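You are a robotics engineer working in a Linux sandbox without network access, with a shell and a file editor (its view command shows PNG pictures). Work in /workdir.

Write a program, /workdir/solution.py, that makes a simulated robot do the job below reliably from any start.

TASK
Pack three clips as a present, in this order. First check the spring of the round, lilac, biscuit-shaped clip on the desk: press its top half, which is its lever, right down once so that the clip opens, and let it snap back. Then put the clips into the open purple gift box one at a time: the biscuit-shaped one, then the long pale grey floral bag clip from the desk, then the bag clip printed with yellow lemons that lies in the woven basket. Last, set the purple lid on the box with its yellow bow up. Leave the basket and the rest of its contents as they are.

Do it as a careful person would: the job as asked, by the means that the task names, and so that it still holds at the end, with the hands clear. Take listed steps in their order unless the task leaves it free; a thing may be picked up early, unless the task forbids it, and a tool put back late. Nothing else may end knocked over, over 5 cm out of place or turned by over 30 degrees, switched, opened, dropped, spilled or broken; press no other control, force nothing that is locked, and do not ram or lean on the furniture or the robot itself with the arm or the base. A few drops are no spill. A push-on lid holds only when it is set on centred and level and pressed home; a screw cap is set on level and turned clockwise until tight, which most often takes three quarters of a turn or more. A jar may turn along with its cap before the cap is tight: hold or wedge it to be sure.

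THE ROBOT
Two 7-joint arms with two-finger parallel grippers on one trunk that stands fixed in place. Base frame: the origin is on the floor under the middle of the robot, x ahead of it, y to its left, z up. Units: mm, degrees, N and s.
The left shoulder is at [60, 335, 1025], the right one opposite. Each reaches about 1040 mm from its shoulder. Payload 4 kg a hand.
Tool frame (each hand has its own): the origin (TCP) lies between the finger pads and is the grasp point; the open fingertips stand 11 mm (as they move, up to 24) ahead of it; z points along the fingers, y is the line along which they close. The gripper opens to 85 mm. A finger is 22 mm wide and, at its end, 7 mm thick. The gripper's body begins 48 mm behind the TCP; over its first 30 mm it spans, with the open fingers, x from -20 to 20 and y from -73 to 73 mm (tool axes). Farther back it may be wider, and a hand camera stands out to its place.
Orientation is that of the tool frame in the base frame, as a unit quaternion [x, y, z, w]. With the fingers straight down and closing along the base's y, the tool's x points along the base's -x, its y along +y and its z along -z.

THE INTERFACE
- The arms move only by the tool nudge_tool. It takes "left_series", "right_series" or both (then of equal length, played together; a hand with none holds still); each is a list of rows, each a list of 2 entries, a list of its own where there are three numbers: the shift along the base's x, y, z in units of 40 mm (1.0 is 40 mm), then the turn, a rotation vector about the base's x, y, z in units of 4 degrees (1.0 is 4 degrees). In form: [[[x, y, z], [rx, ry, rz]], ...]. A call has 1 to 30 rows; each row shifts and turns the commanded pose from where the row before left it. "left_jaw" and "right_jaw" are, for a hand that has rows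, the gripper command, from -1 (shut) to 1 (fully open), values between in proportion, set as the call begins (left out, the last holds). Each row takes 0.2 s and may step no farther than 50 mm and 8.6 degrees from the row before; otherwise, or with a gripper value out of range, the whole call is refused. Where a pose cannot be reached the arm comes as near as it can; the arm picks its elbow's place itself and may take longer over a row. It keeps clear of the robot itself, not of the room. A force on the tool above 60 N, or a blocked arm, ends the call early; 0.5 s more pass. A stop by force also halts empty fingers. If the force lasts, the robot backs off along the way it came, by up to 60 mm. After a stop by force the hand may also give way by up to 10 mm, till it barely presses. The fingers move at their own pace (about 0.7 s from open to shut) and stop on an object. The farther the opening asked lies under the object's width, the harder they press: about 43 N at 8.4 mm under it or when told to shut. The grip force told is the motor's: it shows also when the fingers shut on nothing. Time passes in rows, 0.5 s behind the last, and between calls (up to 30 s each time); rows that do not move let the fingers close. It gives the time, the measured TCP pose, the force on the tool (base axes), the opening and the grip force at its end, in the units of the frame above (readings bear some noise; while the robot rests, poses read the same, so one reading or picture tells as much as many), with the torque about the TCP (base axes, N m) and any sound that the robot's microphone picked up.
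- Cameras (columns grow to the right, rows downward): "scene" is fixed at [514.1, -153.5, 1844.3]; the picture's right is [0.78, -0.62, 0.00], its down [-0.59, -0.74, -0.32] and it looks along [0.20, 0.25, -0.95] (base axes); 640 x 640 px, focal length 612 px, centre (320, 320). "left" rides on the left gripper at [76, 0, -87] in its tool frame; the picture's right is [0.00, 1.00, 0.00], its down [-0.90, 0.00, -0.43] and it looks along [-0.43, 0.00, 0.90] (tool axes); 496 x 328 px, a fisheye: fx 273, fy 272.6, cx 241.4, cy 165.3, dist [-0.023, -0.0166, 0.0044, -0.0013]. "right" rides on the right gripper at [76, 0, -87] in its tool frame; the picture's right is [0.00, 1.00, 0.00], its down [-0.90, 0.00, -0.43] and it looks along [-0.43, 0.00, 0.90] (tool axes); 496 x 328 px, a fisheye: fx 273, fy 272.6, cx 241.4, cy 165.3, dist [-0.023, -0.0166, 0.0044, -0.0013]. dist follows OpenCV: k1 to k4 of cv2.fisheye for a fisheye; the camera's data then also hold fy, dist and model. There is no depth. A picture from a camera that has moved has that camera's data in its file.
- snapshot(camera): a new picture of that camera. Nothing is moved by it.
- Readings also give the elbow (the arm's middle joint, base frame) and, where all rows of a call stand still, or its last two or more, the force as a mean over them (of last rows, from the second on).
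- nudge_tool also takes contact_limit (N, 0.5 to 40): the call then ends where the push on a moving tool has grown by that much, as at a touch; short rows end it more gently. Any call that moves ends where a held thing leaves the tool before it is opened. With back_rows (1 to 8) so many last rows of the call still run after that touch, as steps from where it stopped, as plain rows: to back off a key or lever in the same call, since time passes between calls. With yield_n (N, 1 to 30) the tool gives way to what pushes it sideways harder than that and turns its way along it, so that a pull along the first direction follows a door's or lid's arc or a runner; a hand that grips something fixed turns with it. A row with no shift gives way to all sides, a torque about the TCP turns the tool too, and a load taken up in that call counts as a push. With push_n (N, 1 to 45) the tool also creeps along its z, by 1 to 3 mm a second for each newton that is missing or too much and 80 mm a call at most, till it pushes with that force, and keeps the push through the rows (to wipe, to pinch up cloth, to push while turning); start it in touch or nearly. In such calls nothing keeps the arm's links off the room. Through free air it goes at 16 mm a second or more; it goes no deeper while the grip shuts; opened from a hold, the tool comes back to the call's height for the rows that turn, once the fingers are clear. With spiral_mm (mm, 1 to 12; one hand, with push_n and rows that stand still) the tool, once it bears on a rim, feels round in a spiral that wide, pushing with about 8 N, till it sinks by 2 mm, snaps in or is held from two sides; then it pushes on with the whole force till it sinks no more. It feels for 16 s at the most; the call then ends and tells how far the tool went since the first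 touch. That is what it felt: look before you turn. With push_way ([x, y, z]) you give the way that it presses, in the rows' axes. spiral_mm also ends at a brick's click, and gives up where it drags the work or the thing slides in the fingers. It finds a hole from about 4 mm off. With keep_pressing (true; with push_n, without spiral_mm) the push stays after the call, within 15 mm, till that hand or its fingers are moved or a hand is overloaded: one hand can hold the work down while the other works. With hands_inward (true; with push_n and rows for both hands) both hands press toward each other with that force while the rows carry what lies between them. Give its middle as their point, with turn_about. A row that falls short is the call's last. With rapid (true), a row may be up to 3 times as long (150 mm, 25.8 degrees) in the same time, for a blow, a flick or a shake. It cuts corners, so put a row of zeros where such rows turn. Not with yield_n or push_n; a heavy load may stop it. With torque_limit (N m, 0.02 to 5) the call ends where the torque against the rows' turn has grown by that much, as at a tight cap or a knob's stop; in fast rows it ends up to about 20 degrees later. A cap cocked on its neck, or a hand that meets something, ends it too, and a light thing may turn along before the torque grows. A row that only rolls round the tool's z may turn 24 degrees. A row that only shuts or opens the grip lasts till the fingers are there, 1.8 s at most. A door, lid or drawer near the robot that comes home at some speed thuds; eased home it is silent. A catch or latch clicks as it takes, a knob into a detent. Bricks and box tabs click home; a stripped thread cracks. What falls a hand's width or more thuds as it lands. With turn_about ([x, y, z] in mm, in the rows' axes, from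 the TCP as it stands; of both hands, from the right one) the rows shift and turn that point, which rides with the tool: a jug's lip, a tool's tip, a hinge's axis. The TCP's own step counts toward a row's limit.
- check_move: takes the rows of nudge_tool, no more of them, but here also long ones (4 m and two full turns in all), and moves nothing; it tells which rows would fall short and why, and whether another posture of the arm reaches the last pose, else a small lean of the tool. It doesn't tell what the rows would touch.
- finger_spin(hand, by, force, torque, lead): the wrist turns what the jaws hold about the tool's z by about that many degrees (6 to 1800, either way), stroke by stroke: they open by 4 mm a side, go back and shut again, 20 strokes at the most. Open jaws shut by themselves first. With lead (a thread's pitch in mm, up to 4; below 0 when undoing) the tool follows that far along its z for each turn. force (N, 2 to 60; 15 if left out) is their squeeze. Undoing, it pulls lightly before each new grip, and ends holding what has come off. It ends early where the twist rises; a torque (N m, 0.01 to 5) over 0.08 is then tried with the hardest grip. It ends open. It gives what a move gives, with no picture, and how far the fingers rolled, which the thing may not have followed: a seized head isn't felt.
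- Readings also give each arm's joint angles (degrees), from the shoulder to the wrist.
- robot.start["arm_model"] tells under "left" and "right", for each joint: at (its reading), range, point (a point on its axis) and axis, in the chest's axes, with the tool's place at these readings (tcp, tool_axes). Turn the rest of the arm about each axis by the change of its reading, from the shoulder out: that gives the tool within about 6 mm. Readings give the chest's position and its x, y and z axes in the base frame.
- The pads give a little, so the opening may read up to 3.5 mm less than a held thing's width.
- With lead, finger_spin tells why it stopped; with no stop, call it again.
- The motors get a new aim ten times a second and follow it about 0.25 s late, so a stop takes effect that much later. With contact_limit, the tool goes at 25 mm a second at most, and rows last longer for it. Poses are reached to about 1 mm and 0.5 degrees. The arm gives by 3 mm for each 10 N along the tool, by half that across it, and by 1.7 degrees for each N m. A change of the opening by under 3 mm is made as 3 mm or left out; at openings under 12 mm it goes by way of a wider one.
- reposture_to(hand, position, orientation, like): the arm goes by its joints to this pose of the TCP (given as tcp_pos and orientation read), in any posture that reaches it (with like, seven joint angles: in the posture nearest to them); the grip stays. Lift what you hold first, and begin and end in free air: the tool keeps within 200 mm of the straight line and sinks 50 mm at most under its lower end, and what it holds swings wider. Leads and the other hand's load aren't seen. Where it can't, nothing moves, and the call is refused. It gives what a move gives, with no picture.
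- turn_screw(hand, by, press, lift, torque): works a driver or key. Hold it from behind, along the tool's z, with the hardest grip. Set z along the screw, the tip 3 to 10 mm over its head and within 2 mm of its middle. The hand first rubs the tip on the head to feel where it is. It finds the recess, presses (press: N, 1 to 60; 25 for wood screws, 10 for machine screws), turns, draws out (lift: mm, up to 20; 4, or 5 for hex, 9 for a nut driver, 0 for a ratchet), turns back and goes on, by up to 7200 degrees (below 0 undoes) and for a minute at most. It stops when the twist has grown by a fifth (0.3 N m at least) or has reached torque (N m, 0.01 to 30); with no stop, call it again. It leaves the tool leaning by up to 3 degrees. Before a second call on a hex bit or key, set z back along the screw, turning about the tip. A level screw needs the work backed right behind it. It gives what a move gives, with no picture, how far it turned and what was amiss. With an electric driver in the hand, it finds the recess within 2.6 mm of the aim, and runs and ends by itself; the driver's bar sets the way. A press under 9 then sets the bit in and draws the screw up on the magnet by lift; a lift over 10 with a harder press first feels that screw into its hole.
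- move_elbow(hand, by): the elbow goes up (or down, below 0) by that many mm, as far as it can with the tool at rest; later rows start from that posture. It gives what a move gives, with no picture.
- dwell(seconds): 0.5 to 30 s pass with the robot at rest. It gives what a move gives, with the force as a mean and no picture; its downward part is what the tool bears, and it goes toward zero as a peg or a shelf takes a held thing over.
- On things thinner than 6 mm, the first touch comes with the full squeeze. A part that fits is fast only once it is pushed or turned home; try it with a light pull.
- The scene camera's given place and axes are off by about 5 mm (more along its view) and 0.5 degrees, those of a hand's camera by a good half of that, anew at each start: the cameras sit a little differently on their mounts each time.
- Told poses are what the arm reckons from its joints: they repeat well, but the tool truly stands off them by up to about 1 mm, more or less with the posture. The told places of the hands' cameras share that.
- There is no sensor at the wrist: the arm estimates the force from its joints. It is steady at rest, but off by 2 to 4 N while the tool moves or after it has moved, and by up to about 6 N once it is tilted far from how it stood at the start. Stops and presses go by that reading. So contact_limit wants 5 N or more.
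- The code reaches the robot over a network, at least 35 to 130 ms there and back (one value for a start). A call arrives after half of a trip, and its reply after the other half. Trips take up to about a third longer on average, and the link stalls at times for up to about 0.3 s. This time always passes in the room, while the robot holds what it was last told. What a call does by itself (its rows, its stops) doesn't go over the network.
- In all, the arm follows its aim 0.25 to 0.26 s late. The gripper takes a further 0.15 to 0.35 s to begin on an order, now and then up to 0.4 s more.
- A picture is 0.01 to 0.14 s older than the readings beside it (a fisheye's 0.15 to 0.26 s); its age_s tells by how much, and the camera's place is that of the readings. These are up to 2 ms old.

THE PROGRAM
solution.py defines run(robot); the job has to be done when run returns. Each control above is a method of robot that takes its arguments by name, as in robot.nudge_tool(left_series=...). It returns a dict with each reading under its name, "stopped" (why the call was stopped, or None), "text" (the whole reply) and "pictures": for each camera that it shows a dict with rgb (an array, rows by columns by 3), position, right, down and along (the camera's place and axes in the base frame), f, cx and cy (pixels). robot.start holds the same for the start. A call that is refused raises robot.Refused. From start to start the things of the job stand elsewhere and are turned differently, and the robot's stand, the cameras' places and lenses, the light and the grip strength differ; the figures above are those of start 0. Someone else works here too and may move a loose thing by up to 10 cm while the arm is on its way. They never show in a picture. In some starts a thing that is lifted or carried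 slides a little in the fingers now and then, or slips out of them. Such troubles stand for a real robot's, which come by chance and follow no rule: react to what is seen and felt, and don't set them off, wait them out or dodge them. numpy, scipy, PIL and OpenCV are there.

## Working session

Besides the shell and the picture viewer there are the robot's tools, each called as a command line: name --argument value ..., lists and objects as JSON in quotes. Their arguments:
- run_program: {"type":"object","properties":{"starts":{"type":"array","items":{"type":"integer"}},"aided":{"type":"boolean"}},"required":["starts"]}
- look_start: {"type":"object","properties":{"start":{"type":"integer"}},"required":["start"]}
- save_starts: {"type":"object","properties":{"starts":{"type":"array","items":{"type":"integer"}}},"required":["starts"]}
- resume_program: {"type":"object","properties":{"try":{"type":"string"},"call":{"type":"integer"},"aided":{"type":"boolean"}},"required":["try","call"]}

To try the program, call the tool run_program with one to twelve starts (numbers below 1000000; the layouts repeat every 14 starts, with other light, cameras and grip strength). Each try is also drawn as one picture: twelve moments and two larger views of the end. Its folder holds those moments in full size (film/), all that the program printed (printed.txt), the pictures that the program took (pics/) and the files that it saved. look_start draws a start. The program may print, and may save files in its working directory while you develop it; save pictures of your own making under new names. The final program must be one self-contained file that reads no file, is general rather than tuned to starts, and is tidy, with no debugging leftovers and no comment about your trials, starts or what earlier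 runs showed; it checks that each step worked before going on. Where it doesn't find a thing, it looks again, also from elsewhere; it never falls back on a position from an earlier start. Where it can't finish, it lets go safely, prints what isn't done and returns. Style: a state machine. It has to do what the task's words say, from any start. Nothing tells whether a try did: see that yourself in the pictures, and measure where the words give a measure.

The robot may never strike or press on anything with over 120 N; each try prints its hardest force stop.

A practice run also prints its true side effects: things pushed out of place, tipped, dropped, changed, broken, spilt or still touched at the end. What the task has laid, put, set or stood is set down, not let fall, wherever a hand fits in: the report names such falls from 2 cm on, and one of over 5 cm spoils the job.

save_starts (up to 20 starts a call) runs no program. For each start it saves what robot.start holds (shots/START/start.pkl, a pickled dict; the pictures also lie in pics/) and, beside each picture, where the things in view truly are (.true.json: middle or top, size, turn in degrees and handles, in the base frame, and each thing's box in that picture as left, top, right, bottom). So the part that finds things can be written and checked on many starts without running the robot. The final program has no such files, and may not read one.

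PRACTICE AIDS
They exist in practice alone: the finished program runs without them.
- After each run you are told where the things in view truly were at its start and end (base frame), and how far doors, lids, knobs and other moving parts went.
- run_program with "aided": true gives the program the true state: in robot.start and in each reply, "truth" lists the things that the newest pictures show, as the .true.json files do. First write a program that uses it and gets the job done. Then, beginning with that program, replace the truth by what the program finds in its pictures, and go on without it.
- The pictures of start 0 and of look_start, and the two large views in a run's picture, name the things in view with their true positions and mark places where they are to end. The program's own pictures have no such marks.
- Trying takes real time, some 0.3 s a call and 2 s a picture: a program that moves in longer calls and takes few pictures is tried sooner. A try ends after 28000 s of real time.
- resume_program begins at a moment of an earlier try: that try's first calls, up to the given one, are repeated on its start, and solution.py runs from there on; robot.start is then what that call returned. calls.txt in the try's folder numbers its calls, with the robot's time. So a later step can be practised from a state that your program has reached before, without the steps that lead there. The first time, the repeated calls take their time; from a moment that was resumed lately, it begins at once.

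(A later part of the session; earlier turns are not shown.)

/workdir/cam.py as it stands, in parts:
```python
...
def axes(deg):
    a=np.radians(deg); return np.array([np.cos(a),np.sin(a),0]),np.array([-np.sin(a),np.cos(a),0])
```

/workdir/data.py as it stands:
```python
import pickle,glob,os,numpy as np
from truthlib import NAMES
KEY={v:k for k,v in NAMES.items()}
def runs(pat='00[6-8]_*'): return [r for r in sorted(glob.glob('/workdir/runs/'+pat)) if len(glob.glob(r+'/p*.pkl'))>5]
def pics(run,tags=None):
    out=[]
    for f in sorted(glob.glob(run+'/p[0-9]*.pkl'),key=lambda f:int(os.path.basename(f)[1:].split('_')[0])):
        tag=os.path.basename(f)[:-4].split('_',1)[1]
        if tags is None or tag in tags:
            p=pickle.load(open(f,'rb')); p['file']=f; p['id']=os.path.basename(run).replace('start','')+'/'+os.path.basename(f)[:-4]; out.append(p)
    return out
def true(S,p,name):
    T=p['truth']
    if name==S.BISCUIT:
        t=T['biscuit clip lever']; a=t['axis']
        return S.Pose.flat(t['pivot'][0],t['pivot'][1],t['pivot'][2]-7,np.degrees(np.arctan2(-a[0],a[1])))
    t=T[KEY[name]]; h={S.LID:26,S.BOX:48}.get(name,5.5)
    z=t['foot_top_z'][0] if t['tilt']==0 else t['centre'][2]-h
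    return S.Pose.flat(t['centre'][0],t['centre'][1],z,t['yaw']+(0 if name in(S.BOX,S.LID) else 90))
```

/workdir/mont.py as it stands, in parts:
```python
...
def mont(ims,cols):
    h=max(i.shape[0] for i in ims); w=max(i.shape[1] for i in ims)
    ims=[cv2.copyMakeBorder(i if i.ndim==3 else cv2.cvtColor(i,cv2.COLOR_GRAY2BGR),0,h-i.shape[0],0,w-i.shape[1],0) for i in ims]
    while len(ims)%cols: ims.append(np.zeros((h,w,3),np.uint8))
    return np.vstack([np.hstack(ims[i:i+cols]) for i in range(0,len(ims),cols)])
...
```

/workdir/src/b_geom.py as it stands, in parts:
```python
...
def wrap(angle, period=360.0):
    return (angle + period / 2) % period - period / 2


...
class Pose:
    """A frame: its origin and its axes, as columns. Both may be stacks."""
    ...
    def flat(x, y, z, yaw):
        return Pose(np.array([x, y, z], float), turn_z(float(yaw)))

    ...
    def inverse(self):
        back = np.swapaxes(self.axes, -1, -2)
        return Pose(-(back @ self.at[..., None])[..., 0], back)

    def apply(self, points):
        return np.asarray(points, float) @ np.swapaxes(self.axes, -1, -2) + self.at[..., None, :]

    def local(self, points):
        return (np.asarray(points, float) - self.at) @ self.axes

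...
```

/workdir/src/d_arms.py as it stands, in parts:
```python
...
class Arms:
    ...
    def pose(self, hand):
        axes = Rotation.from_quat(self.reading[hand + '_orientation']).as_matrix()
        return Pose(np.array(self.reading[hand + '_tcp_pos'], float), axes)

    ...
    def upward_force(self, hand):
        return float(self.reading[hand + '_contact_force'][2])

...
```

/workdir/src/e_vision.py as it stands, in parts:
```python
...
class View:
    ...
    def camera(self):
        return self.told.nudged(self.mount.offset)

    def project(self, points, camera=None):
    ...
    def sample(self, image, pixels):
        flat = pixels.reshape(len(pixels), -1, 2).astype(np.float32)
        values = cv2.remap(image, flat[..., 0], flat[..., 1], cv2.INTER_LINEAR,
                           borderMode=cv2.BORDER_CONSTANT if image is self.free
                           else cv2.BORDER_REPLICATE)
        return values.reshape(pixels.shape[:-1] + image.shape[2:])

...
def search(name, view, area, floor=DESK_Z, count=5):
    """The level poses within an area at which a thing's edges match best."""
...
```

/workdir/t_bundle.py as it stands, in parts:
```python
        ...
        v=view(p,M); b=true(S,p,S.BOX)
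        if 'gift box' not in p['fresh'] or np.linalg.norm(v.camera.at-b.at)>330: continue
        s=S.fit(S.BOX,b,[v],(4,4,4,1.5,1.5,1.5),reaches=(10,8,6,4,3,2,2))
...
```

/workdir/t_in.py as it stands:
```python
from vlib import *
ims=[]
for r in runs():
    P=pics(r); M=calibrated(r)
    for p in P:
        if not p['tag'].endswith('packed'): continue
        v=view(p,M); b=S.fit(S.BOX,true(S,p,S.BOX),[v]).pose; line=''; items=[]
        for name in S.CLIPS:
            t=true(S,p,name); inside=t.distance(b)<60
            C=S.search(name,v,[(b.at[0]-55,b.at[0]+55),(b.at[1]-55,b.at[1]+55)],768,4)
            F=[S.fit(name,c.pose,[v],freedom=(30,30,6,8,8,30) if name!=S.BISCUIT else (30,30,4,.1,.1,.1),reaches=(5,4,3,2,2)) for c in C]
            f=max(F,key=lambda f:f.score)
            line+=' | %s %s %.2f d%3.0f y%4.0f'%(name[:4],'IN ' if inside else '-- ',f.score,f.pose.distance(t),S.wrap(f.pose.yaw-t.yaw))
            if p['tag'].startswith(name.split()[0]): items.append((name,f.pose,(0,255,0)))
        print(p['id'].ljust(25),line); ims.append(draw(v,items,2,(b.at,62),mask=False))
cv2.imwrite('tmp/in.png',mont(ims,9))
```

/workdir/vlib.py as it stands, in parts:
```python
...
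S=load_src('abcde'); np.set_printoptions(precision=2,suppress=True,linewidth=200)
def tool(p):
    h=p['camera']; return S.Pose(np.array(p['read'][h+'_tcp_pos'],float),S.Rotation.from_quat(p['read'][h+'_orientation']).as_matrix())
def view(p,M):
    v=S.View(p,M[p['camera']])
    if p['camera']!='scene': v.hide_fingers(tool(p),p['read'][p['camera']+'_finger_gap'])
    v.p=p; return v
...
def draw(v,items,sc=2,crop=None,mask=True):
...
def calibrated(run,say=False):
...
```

```bash
cd /workdir && sed -i 's/f=max(F,key=lambda f:f.score)/f=max(F,key=lambda f:f.score,default=S.Sighting(b,0,0))/' t_in.py && python t_in.py
```

```text
006_0/p21_biscuitpacked    | bisc IN  0.61 d  3 y  33 | grey --  0.29 d202 y-149 | lemo --  0.00 d462 y -18
006_0/p30_greypacked       | bisc IN  0.70 d  2 y  33 | grey IN  0.55 d  2 y   0 | lemo --  0.18 d444 y-159
006_0/p40_lemonpacked      | bisc IN  0.35 d 70 y  33 | grey IN  0.50 d  2 y  -0 | lemo IN  0.46 d  4 y   1
007_1/p25_biscuitpacked    | bisc IN  0.42 d  2 y 142 | grey --  0.28 d345 y -19 | lemo --  0.00 d412 y -29
007_1/p34_greypacked       | bisc IN  0.39 d  2 y 143 | grey IN  0.61 d  3 y  -1 | lemo --  0.17 d439 y-167
007_1/p44_lemonpacked      | bisc IN  0.51 d  2 y 143 | grey IN  0.53 d  1 y  -3 | lemo IN  0.25 d 18 y  80
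007_11/p25_biscuitpacked   | bisc IN  0.65 d  2 y  46 | grey --  0.26 d196 y 115 | lemo --  0.00 d410 y  68
007_11/p34_greypacked      | bisc IN  0.71 d  2 y  46 | grey IN  0.51 d  3 y   0 | lemo --  0.17 d400 y  32
007_11/p44_lemonpacked     | bisc IN  0.45 d  3 y  46 | grey IN  0.34 d 49 y  30 | lemo IN  0.47 d  4 y  -2
007_8/p32_biscuitpacked    | bisc IN  0.67 d  1 y 149 | grey --  0.33 d325 y  96 | lemo --  0.00 d420 y 145
007_8/p41_greypacked       | bisc IN  0.76 d  1 y 149 | grey IN  0.49 d  3 y  -0 | lemo --  0.14 d383 y  12
007_8/p51_lemonpacked      | bisc IN  0.69 d  0 y 149 | grey IN  0.54 d  3 y  -2 | lemo IN  0.49 d  0 y  -1
008_10/p25_biscuitpacked   | bisc IN  0.66 d  2 y -51 | grey --  0.33 d132 y-168 | lemo --  0.00 d480 y  76
008_10/p34_greypacked      | bisc IN  0.72 d  1 y -51 | grey IN  0.53 d  5 y  -2 | lemo --  0.18 d498 y 123
008_10/p44_lemonpacked     | bisc IN  0.47 d  2 y -51 | grey IN  0.47 d  2 y  -0 | lemo IN  0.46 d  2 y  -3
008_12/p23_biscuitpacked   | bisc IN  0.65 d  1 y-147 | grey --  0.35 d251 y-142 | lemo --  0.00 d446 y-144
008_12/p32_greypacked      | bisc IN  0.76 d  1 y-147 | grey IN  0.54 d  5 y   0 | lemo --  0.12 d410 y-109
008_12/p42_lemonpacked     | bisc IN  0.72 d  2 y-147 | grey IN  0.39 d  8 y   4 | lemo IN  0.49 d  2 y  -1
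008_2/p25_biscuitpacked    | bisc IN  0.62 d  1 y -55 | grey --  0.34 d211 y 109 | lemo --  0.00 d443 y  18
008_2/p34_greypacked       | bisc IN  0.66 d  2 y -55 | grey IN  0.55 d  2 y  -1 | lemo --  0.17 d411 y-100
008_2/p44_lemonpacked      | bisc IN  0.71 d  1 y -55 | grey IN  0.53 d 10 y -57 | lemo IN  0.50 d  1 y   3
008_28/p25_biscuitpacked   | bisc IN  0.69 d  1 y  42 | grey --  0.31 d206 y-144 | lemo --  0.00 d463 y -18
008_28/p34_greypacked      | bisc IN  0.74 d  0 y  42 | grey IN  0.52 d  2 y  -1 | lemo --  0.18 d440 y-159
008_28/p44_lemonpacked     | bisc IN  0.36 d 28 y  42 | grey IN  0.51 d  1 y   1 | lemo IN  0.52 d  2 y  -0
008_29/p25_biscuitpacked   | bisc IN  0.66 d  1 y -38 | grey --  0.31 d329 y  13 | lemo --  0.00 d413 y -28
008_29/p34_greypacked      | bisc IN  0.58 d  1 y -38 | grey IN  0.57 d  2 y   2 | lemo --  0.15 d385 y  19
008_29/p44_lemonpacked     | bisc IN  0.47 d  2 y -38 | grey IN  0.63 d  5 y  -1 | lemo IN  0.25 d 13 y-168
008_3/p25_biscuitpacked    | bisc IN  0.62 d  3 y  41 | grey --  0.24 d184 y  87 | lemo --  0.00 d282 y -16
008_3/p34_greypacked       | bisc IN  0.77 d  2 y  41 | grey IN  0.54 d  6 y  -1 | lemo --  0.15 d252 y  11
008_3/p44_lemonpacked      | bisc IN  0.68 d  2 y  41 | grey IN  0.52 d  2 y   0 | lemo IN  0.52 d  0 y  -1
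008_4/p25_biscuitpacked    | bisc IN  0.55 d  2 y -93 | grey --  0.35 d142 y -56 | lemo --  0.00 d370 y 117
008_4/p34_greypacked       | bisc IN  0.74 d  1 y -93 | grey IN  0.58 d  2 y  -0 | lemo --  0.18 d358 y 157
008_4/p44_lemonpacked      | bisc IN  0.48 d  4 y -93 | grey IN  0.50 d 36 y-133 | lemo IN  0.51 d  2 y   2
008_5/p25_biscuitpacked    | bisc IN  0.69 d  2 y  38 | grey --  0.29 d132 y  27 | lemo --  0.00 d381 y-105
008_5/p34_greypacked       | bisc IN  0.76 d  2 y  38 | grey IN  0.53 d  3 y  -1 | lemo --  0.15 d371 y  35
008_5/p44_lemonpacked      | bisc IN  0.38 d 26 y  37 | grey IN  0.55 d  1 y   1 | lemo IN  0.51 d  1 y  -1
008_6/p25_biscuitpacked    | bisc IN  0.72 d  2 y-118 | grey --  0.35 d160 y  11 | lemo --  0.00 d482 y-128
008_6/p34_greypacked       | bisc IN  0.78 d  1 y-118 | grey IN  0.70 d  2 y  -1 | lemo --  0.23 d509 y -87
008_6/p44_lemonpacked      | bisc IN  0.66 d  1 y-117 | grey IN  0.70 d  1 y   0 | lemo IN  0.54 d  1 y  -2
008_7/p25_biscuitpacked    | bisc IN  0.67 d  1 y  55 | grey --  0.26 d159 y  47 | lemo --  0.00 d467 y  59
008_7/p41_greypacked       | bisc IN  0.82 d  2 y  55 | grey IN  0.52 d  1 y  -0 | lemo --  0.18 d456 y  21
008_7/p51_lemonpacked      | bisc IN  0.32 d 52 y  55 | grey IN  0.50 d  0 y  -0 | lemo IN  0.48 d  0 y  -1
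```

View /workdir/tmp/in.png

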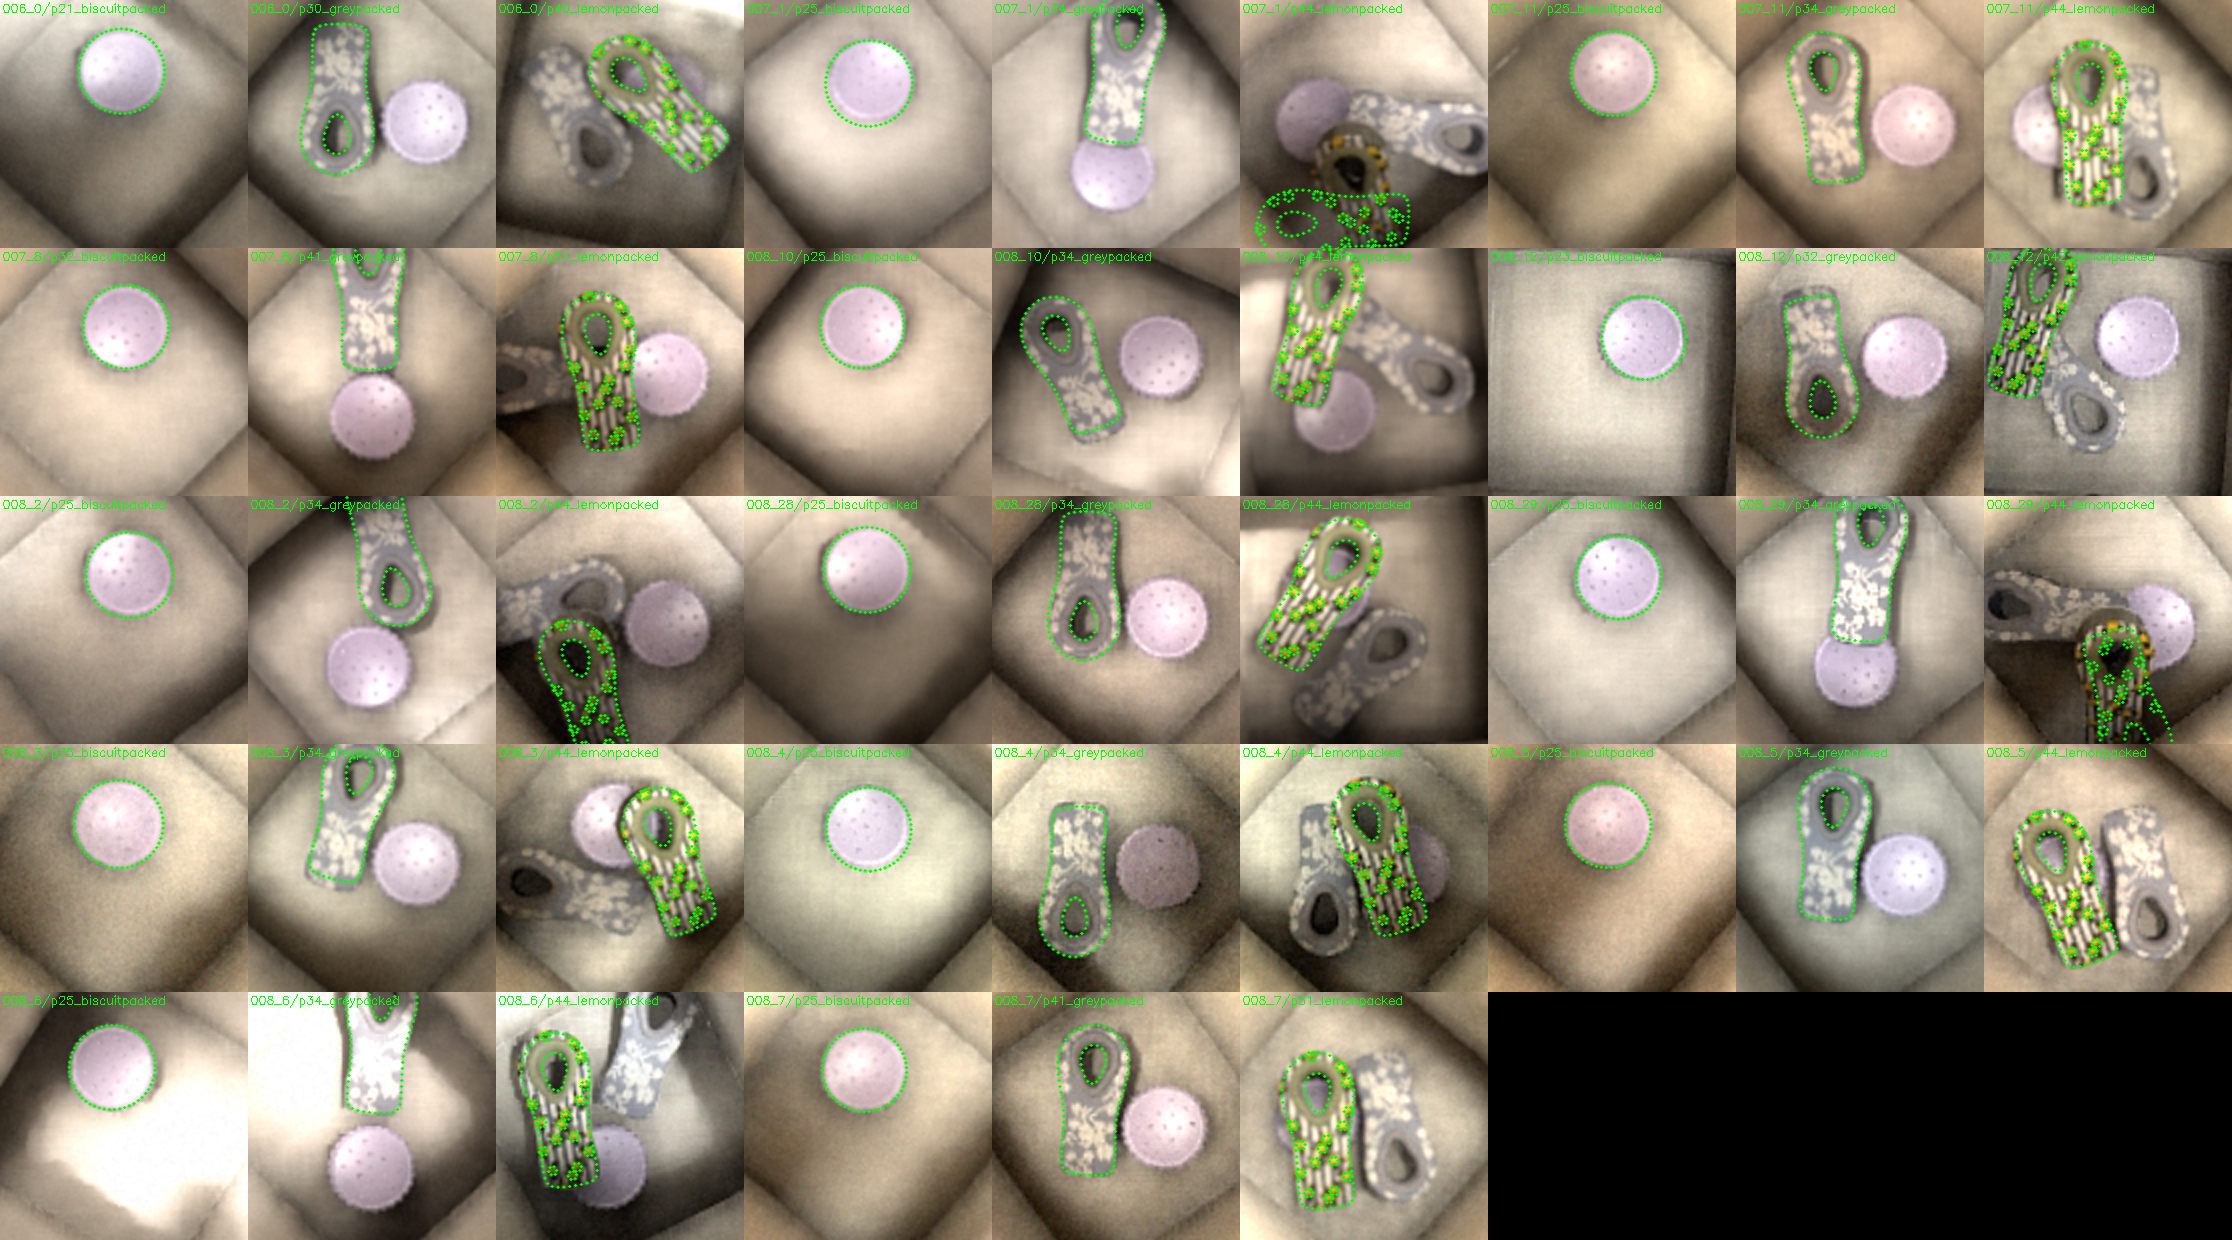

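```bash
cd /workdir && cat > t_area.py <<'E'
from vlib import *
ims=[]; R={}
def areas(v,b):
    span=np.arange(-75,75.1,1.0)
    pts=b.apply(np.stack(np.broadcast_arrays(span,span[:,None],14.0),-1).reshape(-1,3))
    eye=v.camera.at
    thr=eye+(pts-eye)*(eye[2]-b.at[2]-S.BOX_HEIGHT)/(eye[2]-pts[:,2:])
    px=v.project(pts).reshape(151,151,2)
    m=(np.abs(b.local(thr)[:,:2]).max(1)<S.BOX_INNER-4).reshape(151,151)&(v.sample(v.free,px)>0)
    L=np.log(v.sample(v.rgb,px))
    g=lambda a,s: cv2.GaussianBlur(a.astype(np.float32),(0,0),s)
    pur=g(L@S.PURPLE,1.5); pur-=np.median(pur[m])
    ye=L@S.YELLOW; spot=g(ye,1)-g(ye,4)
    li=L@S.LIGHT
    tex=g(np.abs(g(ye,.7)-g(ye,2)),3)
    cool=g(ye,1.5); cool=np.median(cool[m])-cool
    f=[((pur>.07)&m).sum(),((spot>.2)&m).sum(),((cool>.12)&m).sum(),np.percentile(tex[m],50),np.percentile(tex[m],95),m.sum()]
    vis=np.hstack([np.clip(a,0,1)*255*m for a in(pur/.2,spot/.4,tex/.05,cool/.4)]).astype(np.uint8)
    return f,np.hstack([np.clip(np.exp(L-np.percentile(L,99))*255,0,255).astype(np.uint8)[:,:,::-1],cv2.cvtColor(vis,cv2.COLOR_GRAY2BGR)])
for r in runs():
    P=pics(r); M=calibrated(r); n=0
    for p in P:
        if p['tag']=='box': n+=1
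        if not(p['tag'].endswith('packed') or (p['tag']=='box' and n==2)): continue
        v=view(p,M); b=S.fit(S.BOX,true(S,p,S.BOX),[v]).pose
        f,i=areas(v,b); R.setdefault(p['tag'],[]).append(f)
        if p['tag']!='box': ims.append(i)
for k,A in R.items():
    A=np.array(A); print(k); print(np.sort(A[:,0]).astype(int),np.sort(A[:,1]).astype(int),np.sort(A[:,2]).astype(int),np.sort(A[:,4]/A[:,3]).round(1),sep='\n')
cv2.imwrite('tmp/in.png',mont(ims,3))
E
python t_area.py
```

```text
box
[0 0 0 0 0 0 0 0 0 0 0 0 0 0 0 0]
[0 0 0 0 0 0 0 0 0 0 0 0 0 0 0 0]
[   0    0    0    0    0    0    0    0    0    0    0    0    0    0   19 1207]
[2.7 3.  3.2 3.3 3.4 3.4 3.4 3.6 3.6 3.6 3.9 3.9 4.2 4.3 4.4 4.5]
biscuitpacked
[1265 1366 1371 1375 1380 1423 1425 1434 1442 1446 1464 1476 1494 1536]
[0 0 0 0 0 0 0 0 0 0 0 0 0 0]
[1236 1252 1252 1264 1278 1289 1290 1293 1321 1322 1386 1432 1548 4965]
[2.3 2.4 2.4 2.6 2.8 2.8 2.9 3.2 3.6 3.6 3.8 3.9 3.9 4.4]
greypacked
[1215 1286 1334 1396 1409 1439 1452 1459 1469 1476 1492 1512 1515 1645]
[0 0 0 0 0 0 0 0 0 0 0 0 0 0]
[ 592 1148 1287 1370 1383 1417 1429 1460 1463 1485 1531 1822 2156 4334]
[2.1 2.2 2.7 2.7 2.9 3.  3.  3.1 3.3 3.6 3.6 4.3 4.4 4.5]
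lemonpacked
[ 254  286  291  327  570  686  962  972  975 1069 1179 1314 1345 1460]
[139 148 185 202 213 246 263 265 271 282 296 300 301 304]
[ 271  272  366  442  469  601  739  756  873  910  993 1265 1411 1922]
[ 8.2  8.7  8.9 10.3 10.5 10.5 10.7 11.4 11.6 12.  12.8 15.2 15.7 16.6]
```

View /workdir/tmp/in.png

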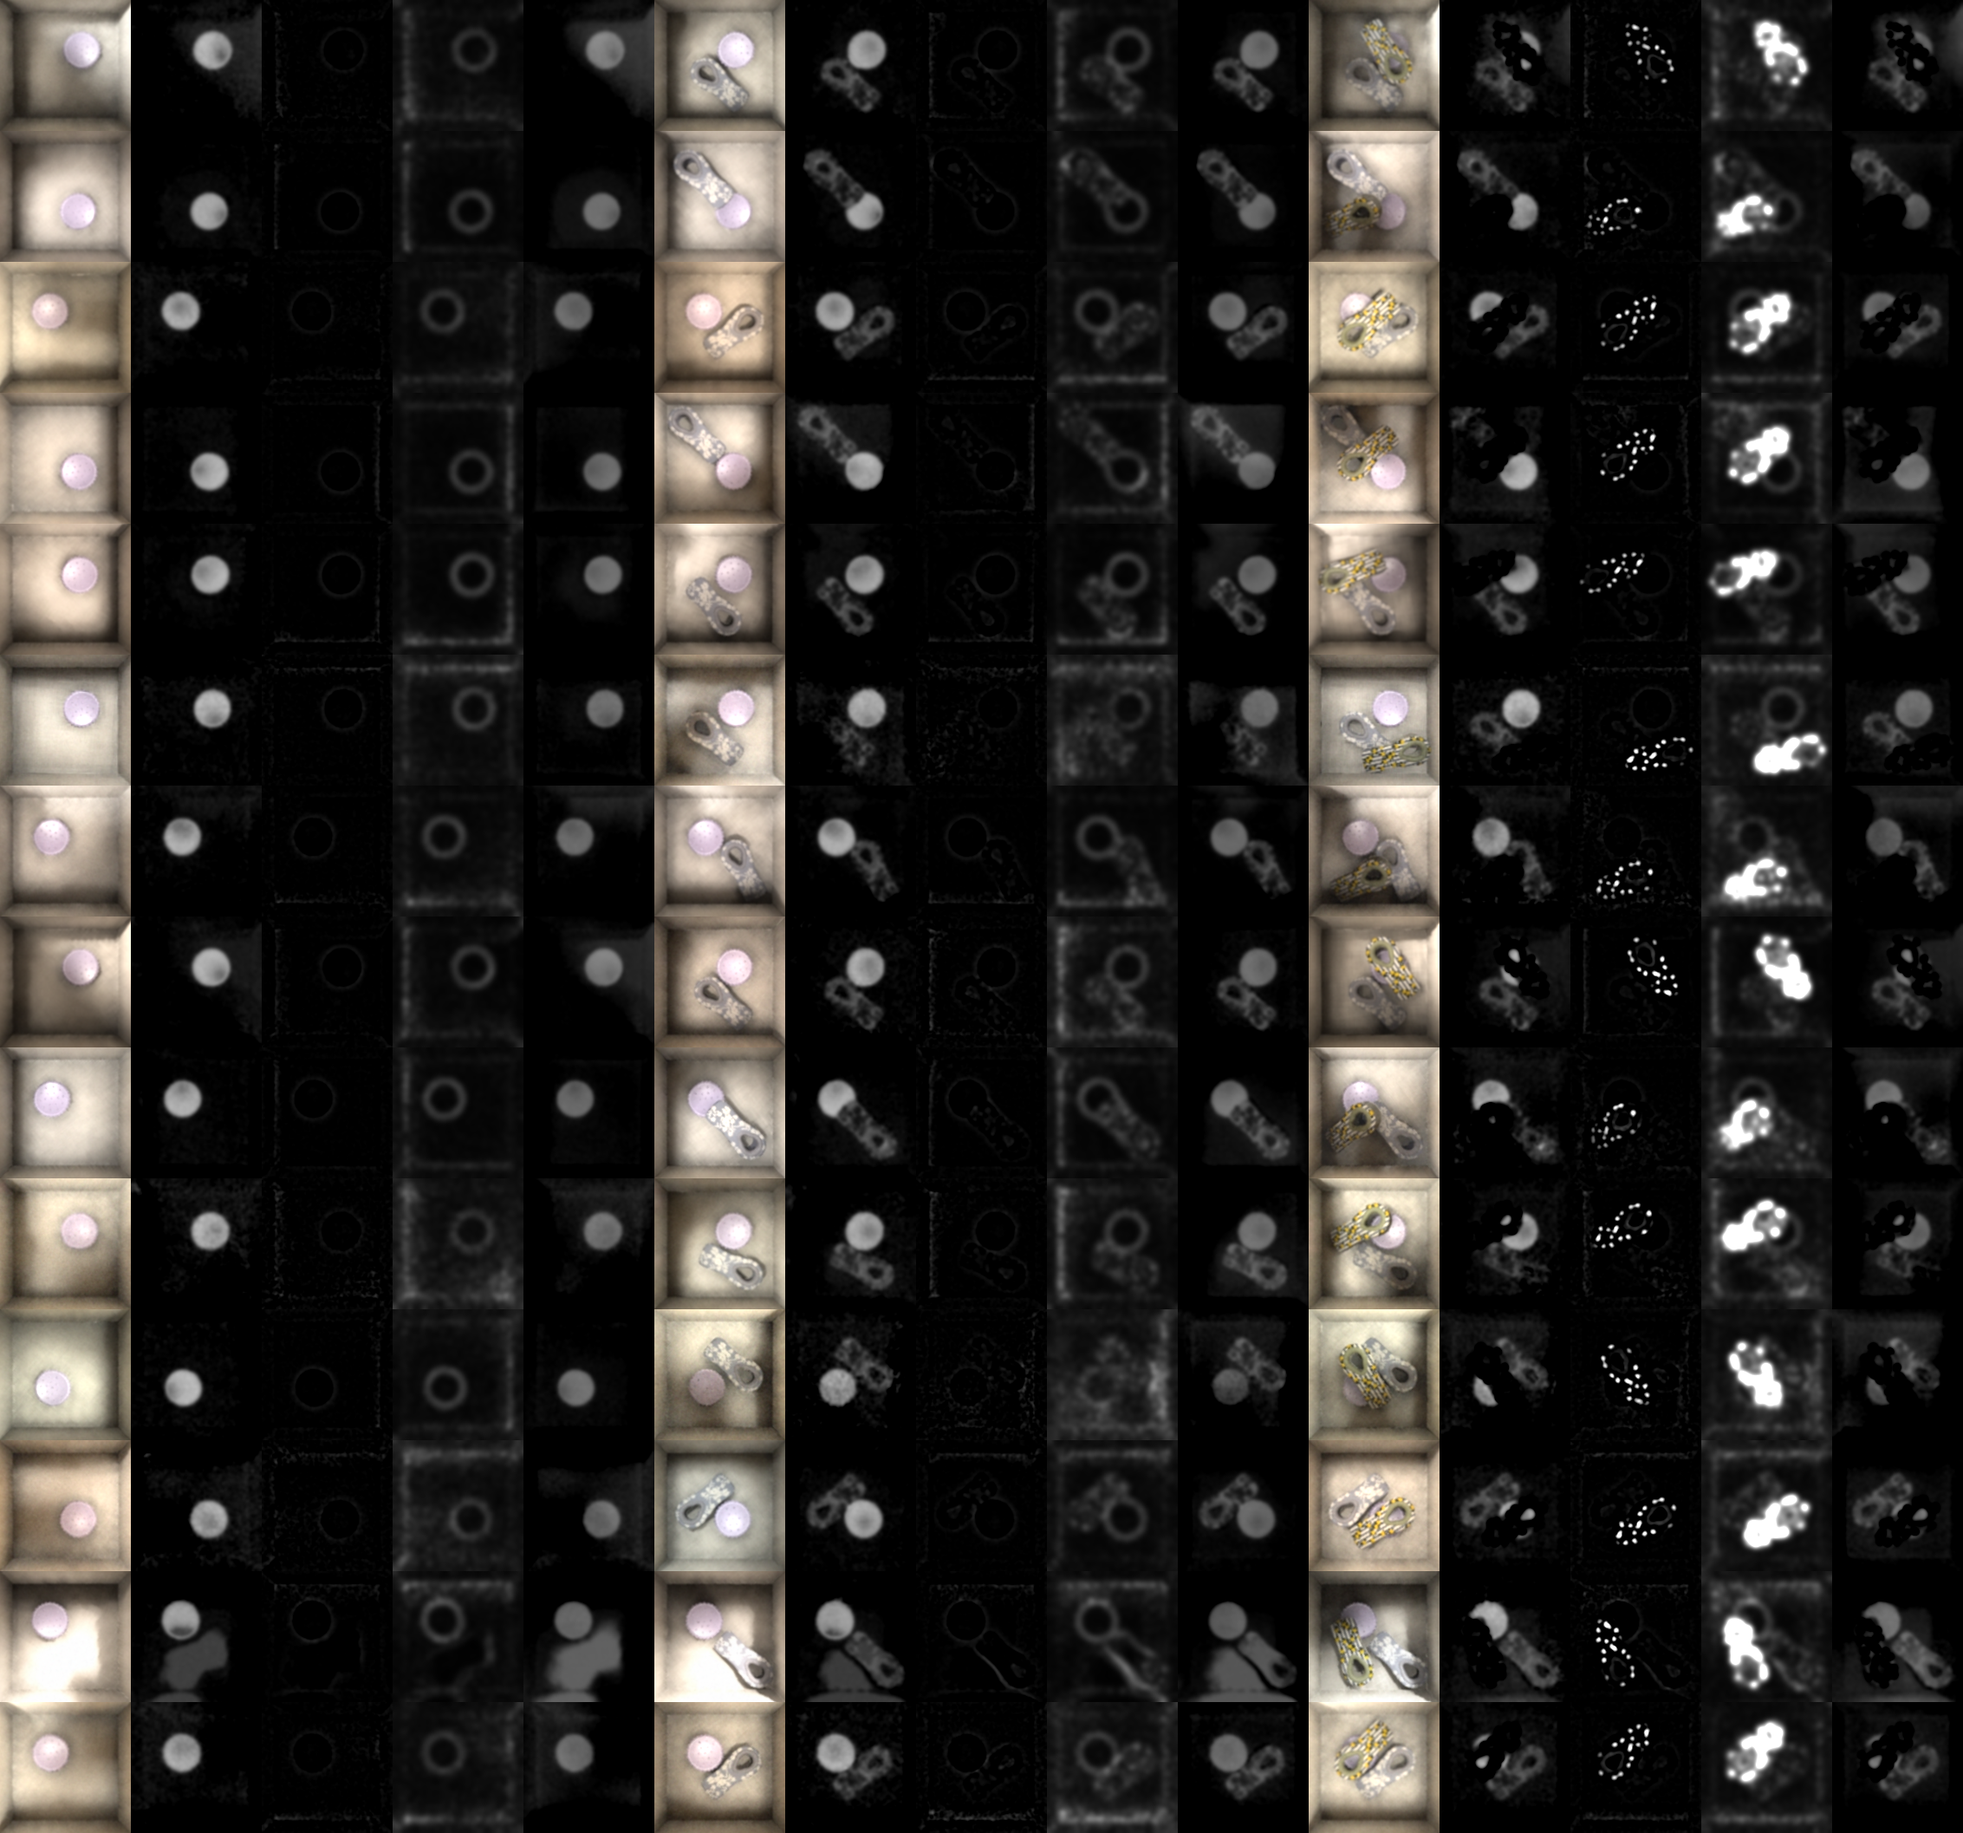

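```bash
cd /workdir && python - <<'E'
s=open('t_area.py').read()
s=s.replace("tex=g(np.abs(g(ye,.7)-g(ye,2)),3)","""band=g(li,1)-g(li,2.5); gx,gy=np.gradient(band)
    a,bb,c=g(gx*gx,3),g(gy*gy,3),g(gx*gy,3); tex=np.sqrt(np.maximum((a+bb)/2-np.sqrt((a-bb)**2/4+c*c),0))
    m2=m&(g(pur>.08,4)<.05)&(np.abs(span)<58)&(np.abs(span)<58)[:,None]""")
s=s.replace("((cool>.12)&m).sum(),np.percentile(tex[m],50),np.percentile(tex[m],95)","((tex>.005)&m2).sum(),1e-3,np.percentile(tex[m2],96)").replace("tex/.05","tex/.015*m2")
open('t_area.py','w').write(s)
E
python t_area.py | awk 'NR%5==1||NR%5==4||NR%5==0'
cat > t_basket.py <<'E'
from vlib import *
ims=[]
for r in runs():
    M=calibrated(r); P=pics(r,('basket','lemon'))
    if not P: continue
    t=true(S,P[0],S.LEMON); g=S.Pose.flat(t.at[0]+125,t.at[1]-40,760,0); line=''
    V=[view(p,M) for p in P]
    for v in V+[V]:
        f=S.fit(S.BASKET,g,v if v is V else [v],reaches=(20,14,9,6,4,4)); line+=' %s %.2f/%.2f'%((f.pose.at-t.at)[:2].round(),f.score,f.seen)
        if v is not V: ims.append(draw(v,[(S.BASKET,f.pose,(0,255,0))],1))
    sc=pics(r,('scene',))[0]; v=view(sc,M); f=S.fit(S.BASKET,S.search(S.BASKET,v,S.DESK_AREA)[0].pose,[v],reaches=(6,4,3))
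    print(r[-7:],line,'scene',(f.pose.at-t.at)[:2].round(),'%.2f'%f.score)
cv2.imwrite('tmp/b.png',mont(ims[:8],4))
E
python t_basket.py
```

```text
box
[ 412  425  455  711  712  894 1058 1120 1149 1393 1432 1891 2461 2630 2700 3094]
[ 4.7  4.7  4.8  5.5  5.6  5.8  6.3  6.5  6.6  6.7  6.9  8.1  8.4 10.2 10.4 11.1]
biscuitpacked
[ 412  438  510  542  902  975 1016 1300 1473 1649 1837 2168 2947 3286]
[ 4.9  5.   5.2  5.3  6.2  6.3  6.3  6.5  7.8  7.9  8.1  8.3  8.5 10.4]
greypacked
[3331 3600 3768 3789 3979 4172 4286 4469 4784 4811 5282 5915 7004 7946]
[19.1 19.5 19.8 20.7 21.1 21.2 21.2 21.3 22.1 22.9 23.  23.1 23.4 23.5]
lemonpacked
[6059 6236 6353 6647 6757 6909 6973 7005 7445 7537 7760 7983 8592 9014]
[26.2 28.4 31.7 32.7 34.7 36.1 37.8 38.  38.4 39.8 40.2 45.9 48.  50.3]
_start0  [122. -42.] 0.23/0.55 [126. -43.] 0.19/0.48 [124. -42.] 0.22/0.55 scene [115. -22.] 0.25
_start1  [122. -40.] 0.11/0.56 [120. -46.] 0.14/0.35 [120. -42.] 0.12/0.56 scene [124. -34.] 0.27
start11  [121. -40.] 0.17/0.56 [122. -43.] 0.20/0.48 [122. -42.] 0.18/0.55 scene [123. -55.] 0.26
_start8  [121. -41.] 0.26/0.55 [122. -43.] 0.20/0.40 [122. -42.] 0.24/0.55 scene [108. -24.] 0.40
start10  [118. -41.] 0.19/0.54 [123. -43.] 0.19/0.48 [121. -42.] 0.18/0.54 scene [133. -35.] 0.36
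start12  [118. -42.] 0.25/0.55 [123. -43.] 0.21/0.49 [121. -42.] 0.24/0.54 scene [130. -30.] 0.35
_start2  [117. -41.] 0.20/0.53 [121. -43.] 0.19/0.49 [119. -42.] 0.21/0.55 scene [128. -33.] 0.25
start28  [118. -41.] 0.21/0.55 [122. -44.] 0.18/0.49 [120. -43.] 0.19/0.53 scene [126. -46.] 0.22
start29  [118. -47.] 0.23/0.58 [116. -52.] 0.31/0.37 [117. -49.] 0.26/0.57 scene [130. -37.] 0.35
_start3  [118. -42.] 0.23/0.57 [117. -51.] 0.31/0.35 [118. -46.] 0.23/0.57 scene [123. -46.] 0.30
_start4  [125. -40.] 0.23/0.54 [122. -41.] 0.20/0.49 [122. -41.] 0.22/0.54 scene [117. -34.] 0.38
_start5  [124. -42.] 0.18/0.55 [123. -44.] 0.18/0.49 [123. -43.] 0.20/0.55 scene [126. -25.] 0.35
_start6  [121. -42.] 0.24/0.55 [124. -42.] 0.23/0.48 [122. -43.] 0.23/0.55 scene [120. -25.] 0.30
_start7  [121. -42.] 0.19/0.54 [123. -43.] 0.19/0.48 [122. -42.] 0.20/0.54 scene [133. -27.] 0.28
```

View /workdir/tmp/b.png

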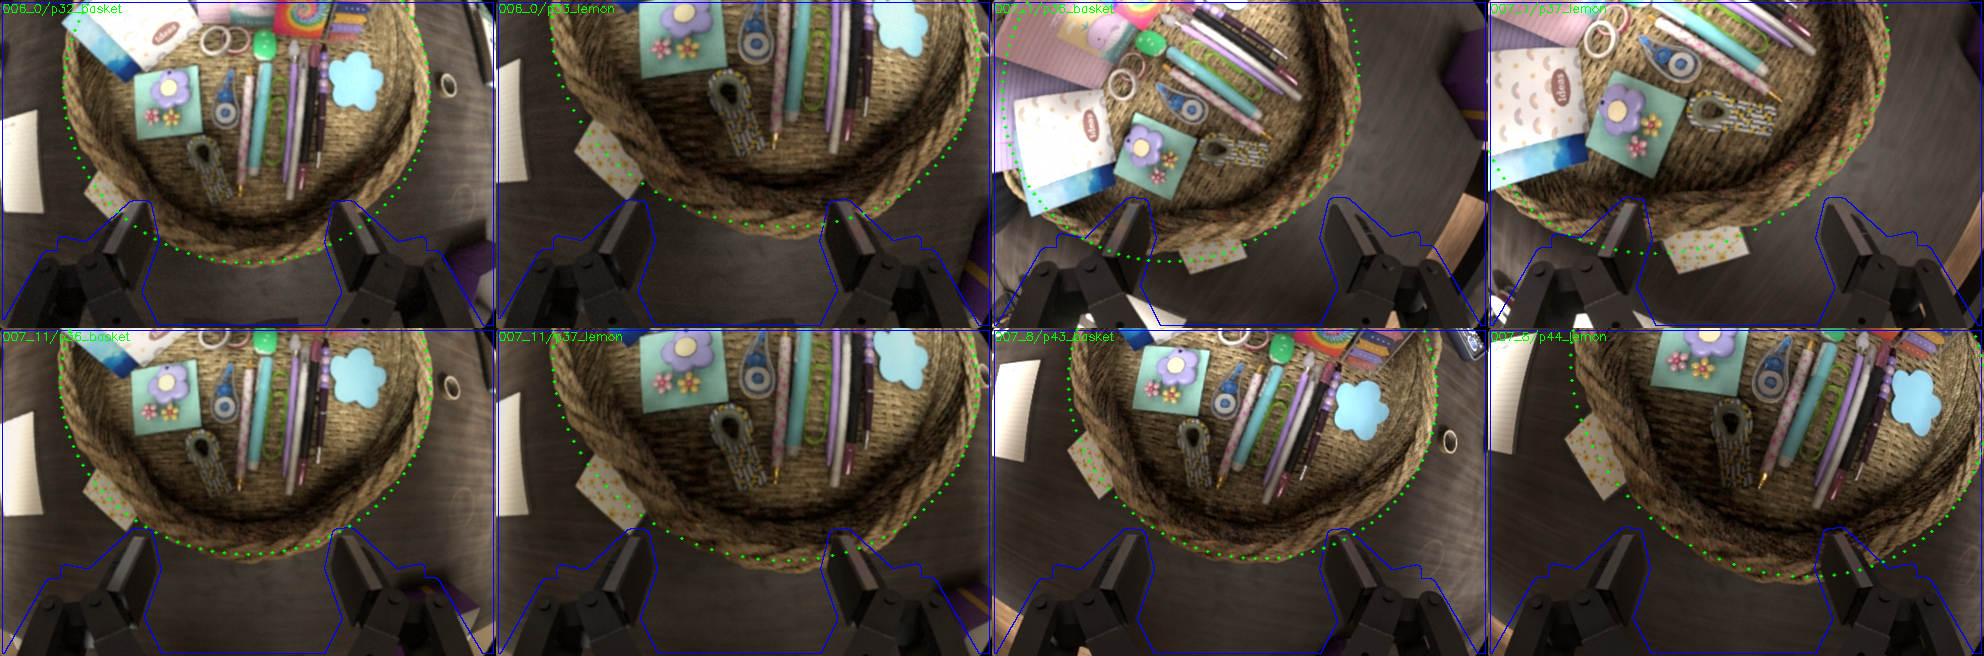

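```bash
cd /workdir && cat > t_rim.py <<'E'
from vlib import *
for r in runs():
    P=pics(r); M=calibrated(r)
    for k,p in enumerate(P):
        if p['tag']!='lidon': continue
        o=P[k-1]; h=p['camera']
        a=S.fit(S.LID,true(S,o,S.LID),[view(o,M)],freedom=(6,6,4,3,3,6),reaches=(12,9,6,4,3,2,2)).pose
        held=tool(o).inverse()@a
        f=S.fit(S.LID,tool(p)@held,[view(p,M)],freedom=(6,6,4,8,8,6),reaches=(20,14,9,6,4,3,2,2))
        off=np.subtract(o['truth']['box lid']['centre'],o['truth']['gift box']['centre'])[:2]
        b=true(S,o,S.BOX); A=b.axes[:2,:2]
        dF=np.subtract(p['read'][h+'_contact_force'],o['read'][h+'_contact_force']); dT=np.subtract(p['read'][h+'_ft_torque'],o['read'][h+'_ft_torque'])
        print(p['id'].ljust(18),'z %.0f'%(p['truth']['box lid']['centre'][2]-854.5),'off',(off@A).round(1),'yaw',S.wrap(o['truth']['box lid']['yaw']-b.yaw,90),'high side',(-np.degrees(f.pose.axes[:2,2]-a.axes[:2,2])@A).round(1),'%.2f'%f.score,'F',dF.round(1),'contact at',(np.array([-dT[1],dT[0]])/dF[2]*1000@A).round(),'box moved',np.subtract(p['truth']['gift box']['centre'],o['truth']['gift box']['centre']))
E
python t_rim.py
```

```text
006_0/p51_lidon    z 2 off [0. 0.] yaw 0.0 high side [-0.4 -1.5] 0.66 F [ 0.8 -0.7  1.4] contact at [-182.   74.] box moved [0. 0. 0.]
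007_1/p55_lidon    z 2 off [-2.  -0.2] yaw -1.0 high side [0.1 0.5] 0.66 F [-0.5 -1.1  2.1] contact at [44. -4.] box moved [-1. -1.  0.]
007_1/p58_lidon    z 4 off [-2.1  0.7] yaw 1.0 high side [-0.3  0.3] 0.68 F [ 0.5 -1.9 -0.1] contact at [ 1184. -1954.] box moved [1. 1. 0.]
007_11/p55_lidon   z 2 off [ 0. -1.] yaw -1.0000000000000142 high side [-0.4 -0.2] 0.64 F [ 0.9 -0.3  0.6] contact at [196. 220.] box moved [1. 0. 0.]
007_11/p58_lidon   z 28 off [ 4.1 -1.9] yaw 1.0 high side [-0.7 -0.1] 0.63 F [-1.3  0.1  1.7] contact at [-57. -67.] box moved [0. 0. 0.]
007_11/p61_lidon   z 2 off [0. 0.] yaw 0.0 high side [ 0.  -0.5] 0.62 F [-1.3 -2.1  4.4] contact at [ 69. -34.] box moved [0. 0. 0.]
007_8/p62_lidon    z 28 off [ 1.5 -1.7] yaw -2.0 high side [ 0.2 -0.1] 0.54 F [-0.4 -0.9  2.2] contact at [ 21. -46.] box moved [0. 0. 0.]
007_8/p65_lidon    z 28 off [-2.4 -2.7] yaw 1.0 high side [0.6 0.4] 0.60 F [ 0.2 -0.2  1.4] contact at [-12.  49.] box moved [0. 0. 0.]
007_8/p68_lidon    z 2 off [-0.2  1. ] yaw 0.0 high side [-0.1 -0.6] 0.59 F [-2.3 -1.   2.6] contact at [-112.  -75.] box moved [0. 0. 0.]
008_10/p55_lidon   z 26 off [ 1.9 -1.2] yaw 0.0 high side [-2.3  0.9] 0.69 F [-0.5  0.8  1.1] contact at [-71. -55.] box moved [0. 0. 0.]
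008_10/p58_lidon   z 2 off [0.1 1. ] yaw 0.0 high side [ 2.2 -0.4] 0.69 F [ 0.8 -1.3  2.4] contact at [40. 54.] box moved [0. 0. 0.]
008_12/p62_lidon   z 2 off [2.5 1.6] yaw 1.4210854715202004e-14 high side [0.7 0.5] 0.69 F [0.9 0.3 2.7] contact at [ 48. -53.] box moved [ 0. -1.  0.]
008_2/p55_lidon    z 2 off [0.6 0.8] yaw 0.0 high side [ 0.1 -0.2] 0.69 F [ 0.2 -1.7  2.1] contact at [150. 148.] box moved [1. 1. 0.]
008_28/p55_lidon   z 24 off [-0.8  3. ] yaw 0.0 high side [-0.1 -4. ] 0.65 F [0.9 0.9 3.8] contact at [-16. -52.] box moved [0. 0. 0.]
008_28/p58_lidon   z 2 off [ 0.9 -1.1] yaw 0.0 high side [-0.6  0.5] 0.65 F [0.6 2.4 0.5] contact at [   27. -1023.] box moved [0. 0. 0.]
008_29/p55_lidon   z 2 off [0.9 1.1] yaw 0.0 high side [ 0.1 -0.7] 0.64 F [ 1.9 -0.5  2.1] contact at [-132.  -98.] box moved [1. 0. 0.]
008_3/p55_lidon    z 2 off [ 1.  -0.1] yaw -1.0 high side [ 0.6 -0.1] 0.61 F [ 1.2 -1.4  1.4] contact at [-100.  -77.] box moved [ 1. -1.  0.]
008_4/p55_lidon    z 28 off [ 2.  -2.2] yaw -1.0 high side [1.6 1.1] 0.66 F [0.9 1.6 0.1] contact at [ -82. 1137.] box moved [-2.  0.  0.]
008_4/p58_lidon    z 2 off [ 0.7 -0.7] yaw 0.0 high side [ 0.4 -3.3] 0.73 F [ 0.2 -0.8  2. ] contact at [35. -2.] box moved [2. 1. 0.]
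008_5/p55_lidon    z 2 off [0. 0.] yaw 0.0 high side [-1.1  0.2] 0.65 F [ 0.3 -0.5  0.7] contact at [ 102. -126.] box moved [0. 0. 0.]
008_6/p55_lidon    z 2 off [-1.9 -0.6] yaw 1.0 high side [ 0.1 -0.8] 0.68 F [-0.3 -0.3  3.1] contact at [-15. -18.] box moved [1. 1. 0.]
008_7/p62_lidon    z 2 off [0.6 2.1] yaw 0.0 high side [0.4 0.1] 0.66 F [-1.3 -0.4  1. ] contact at [ -58. -132.] box moved [-1.  1.  0.]
```

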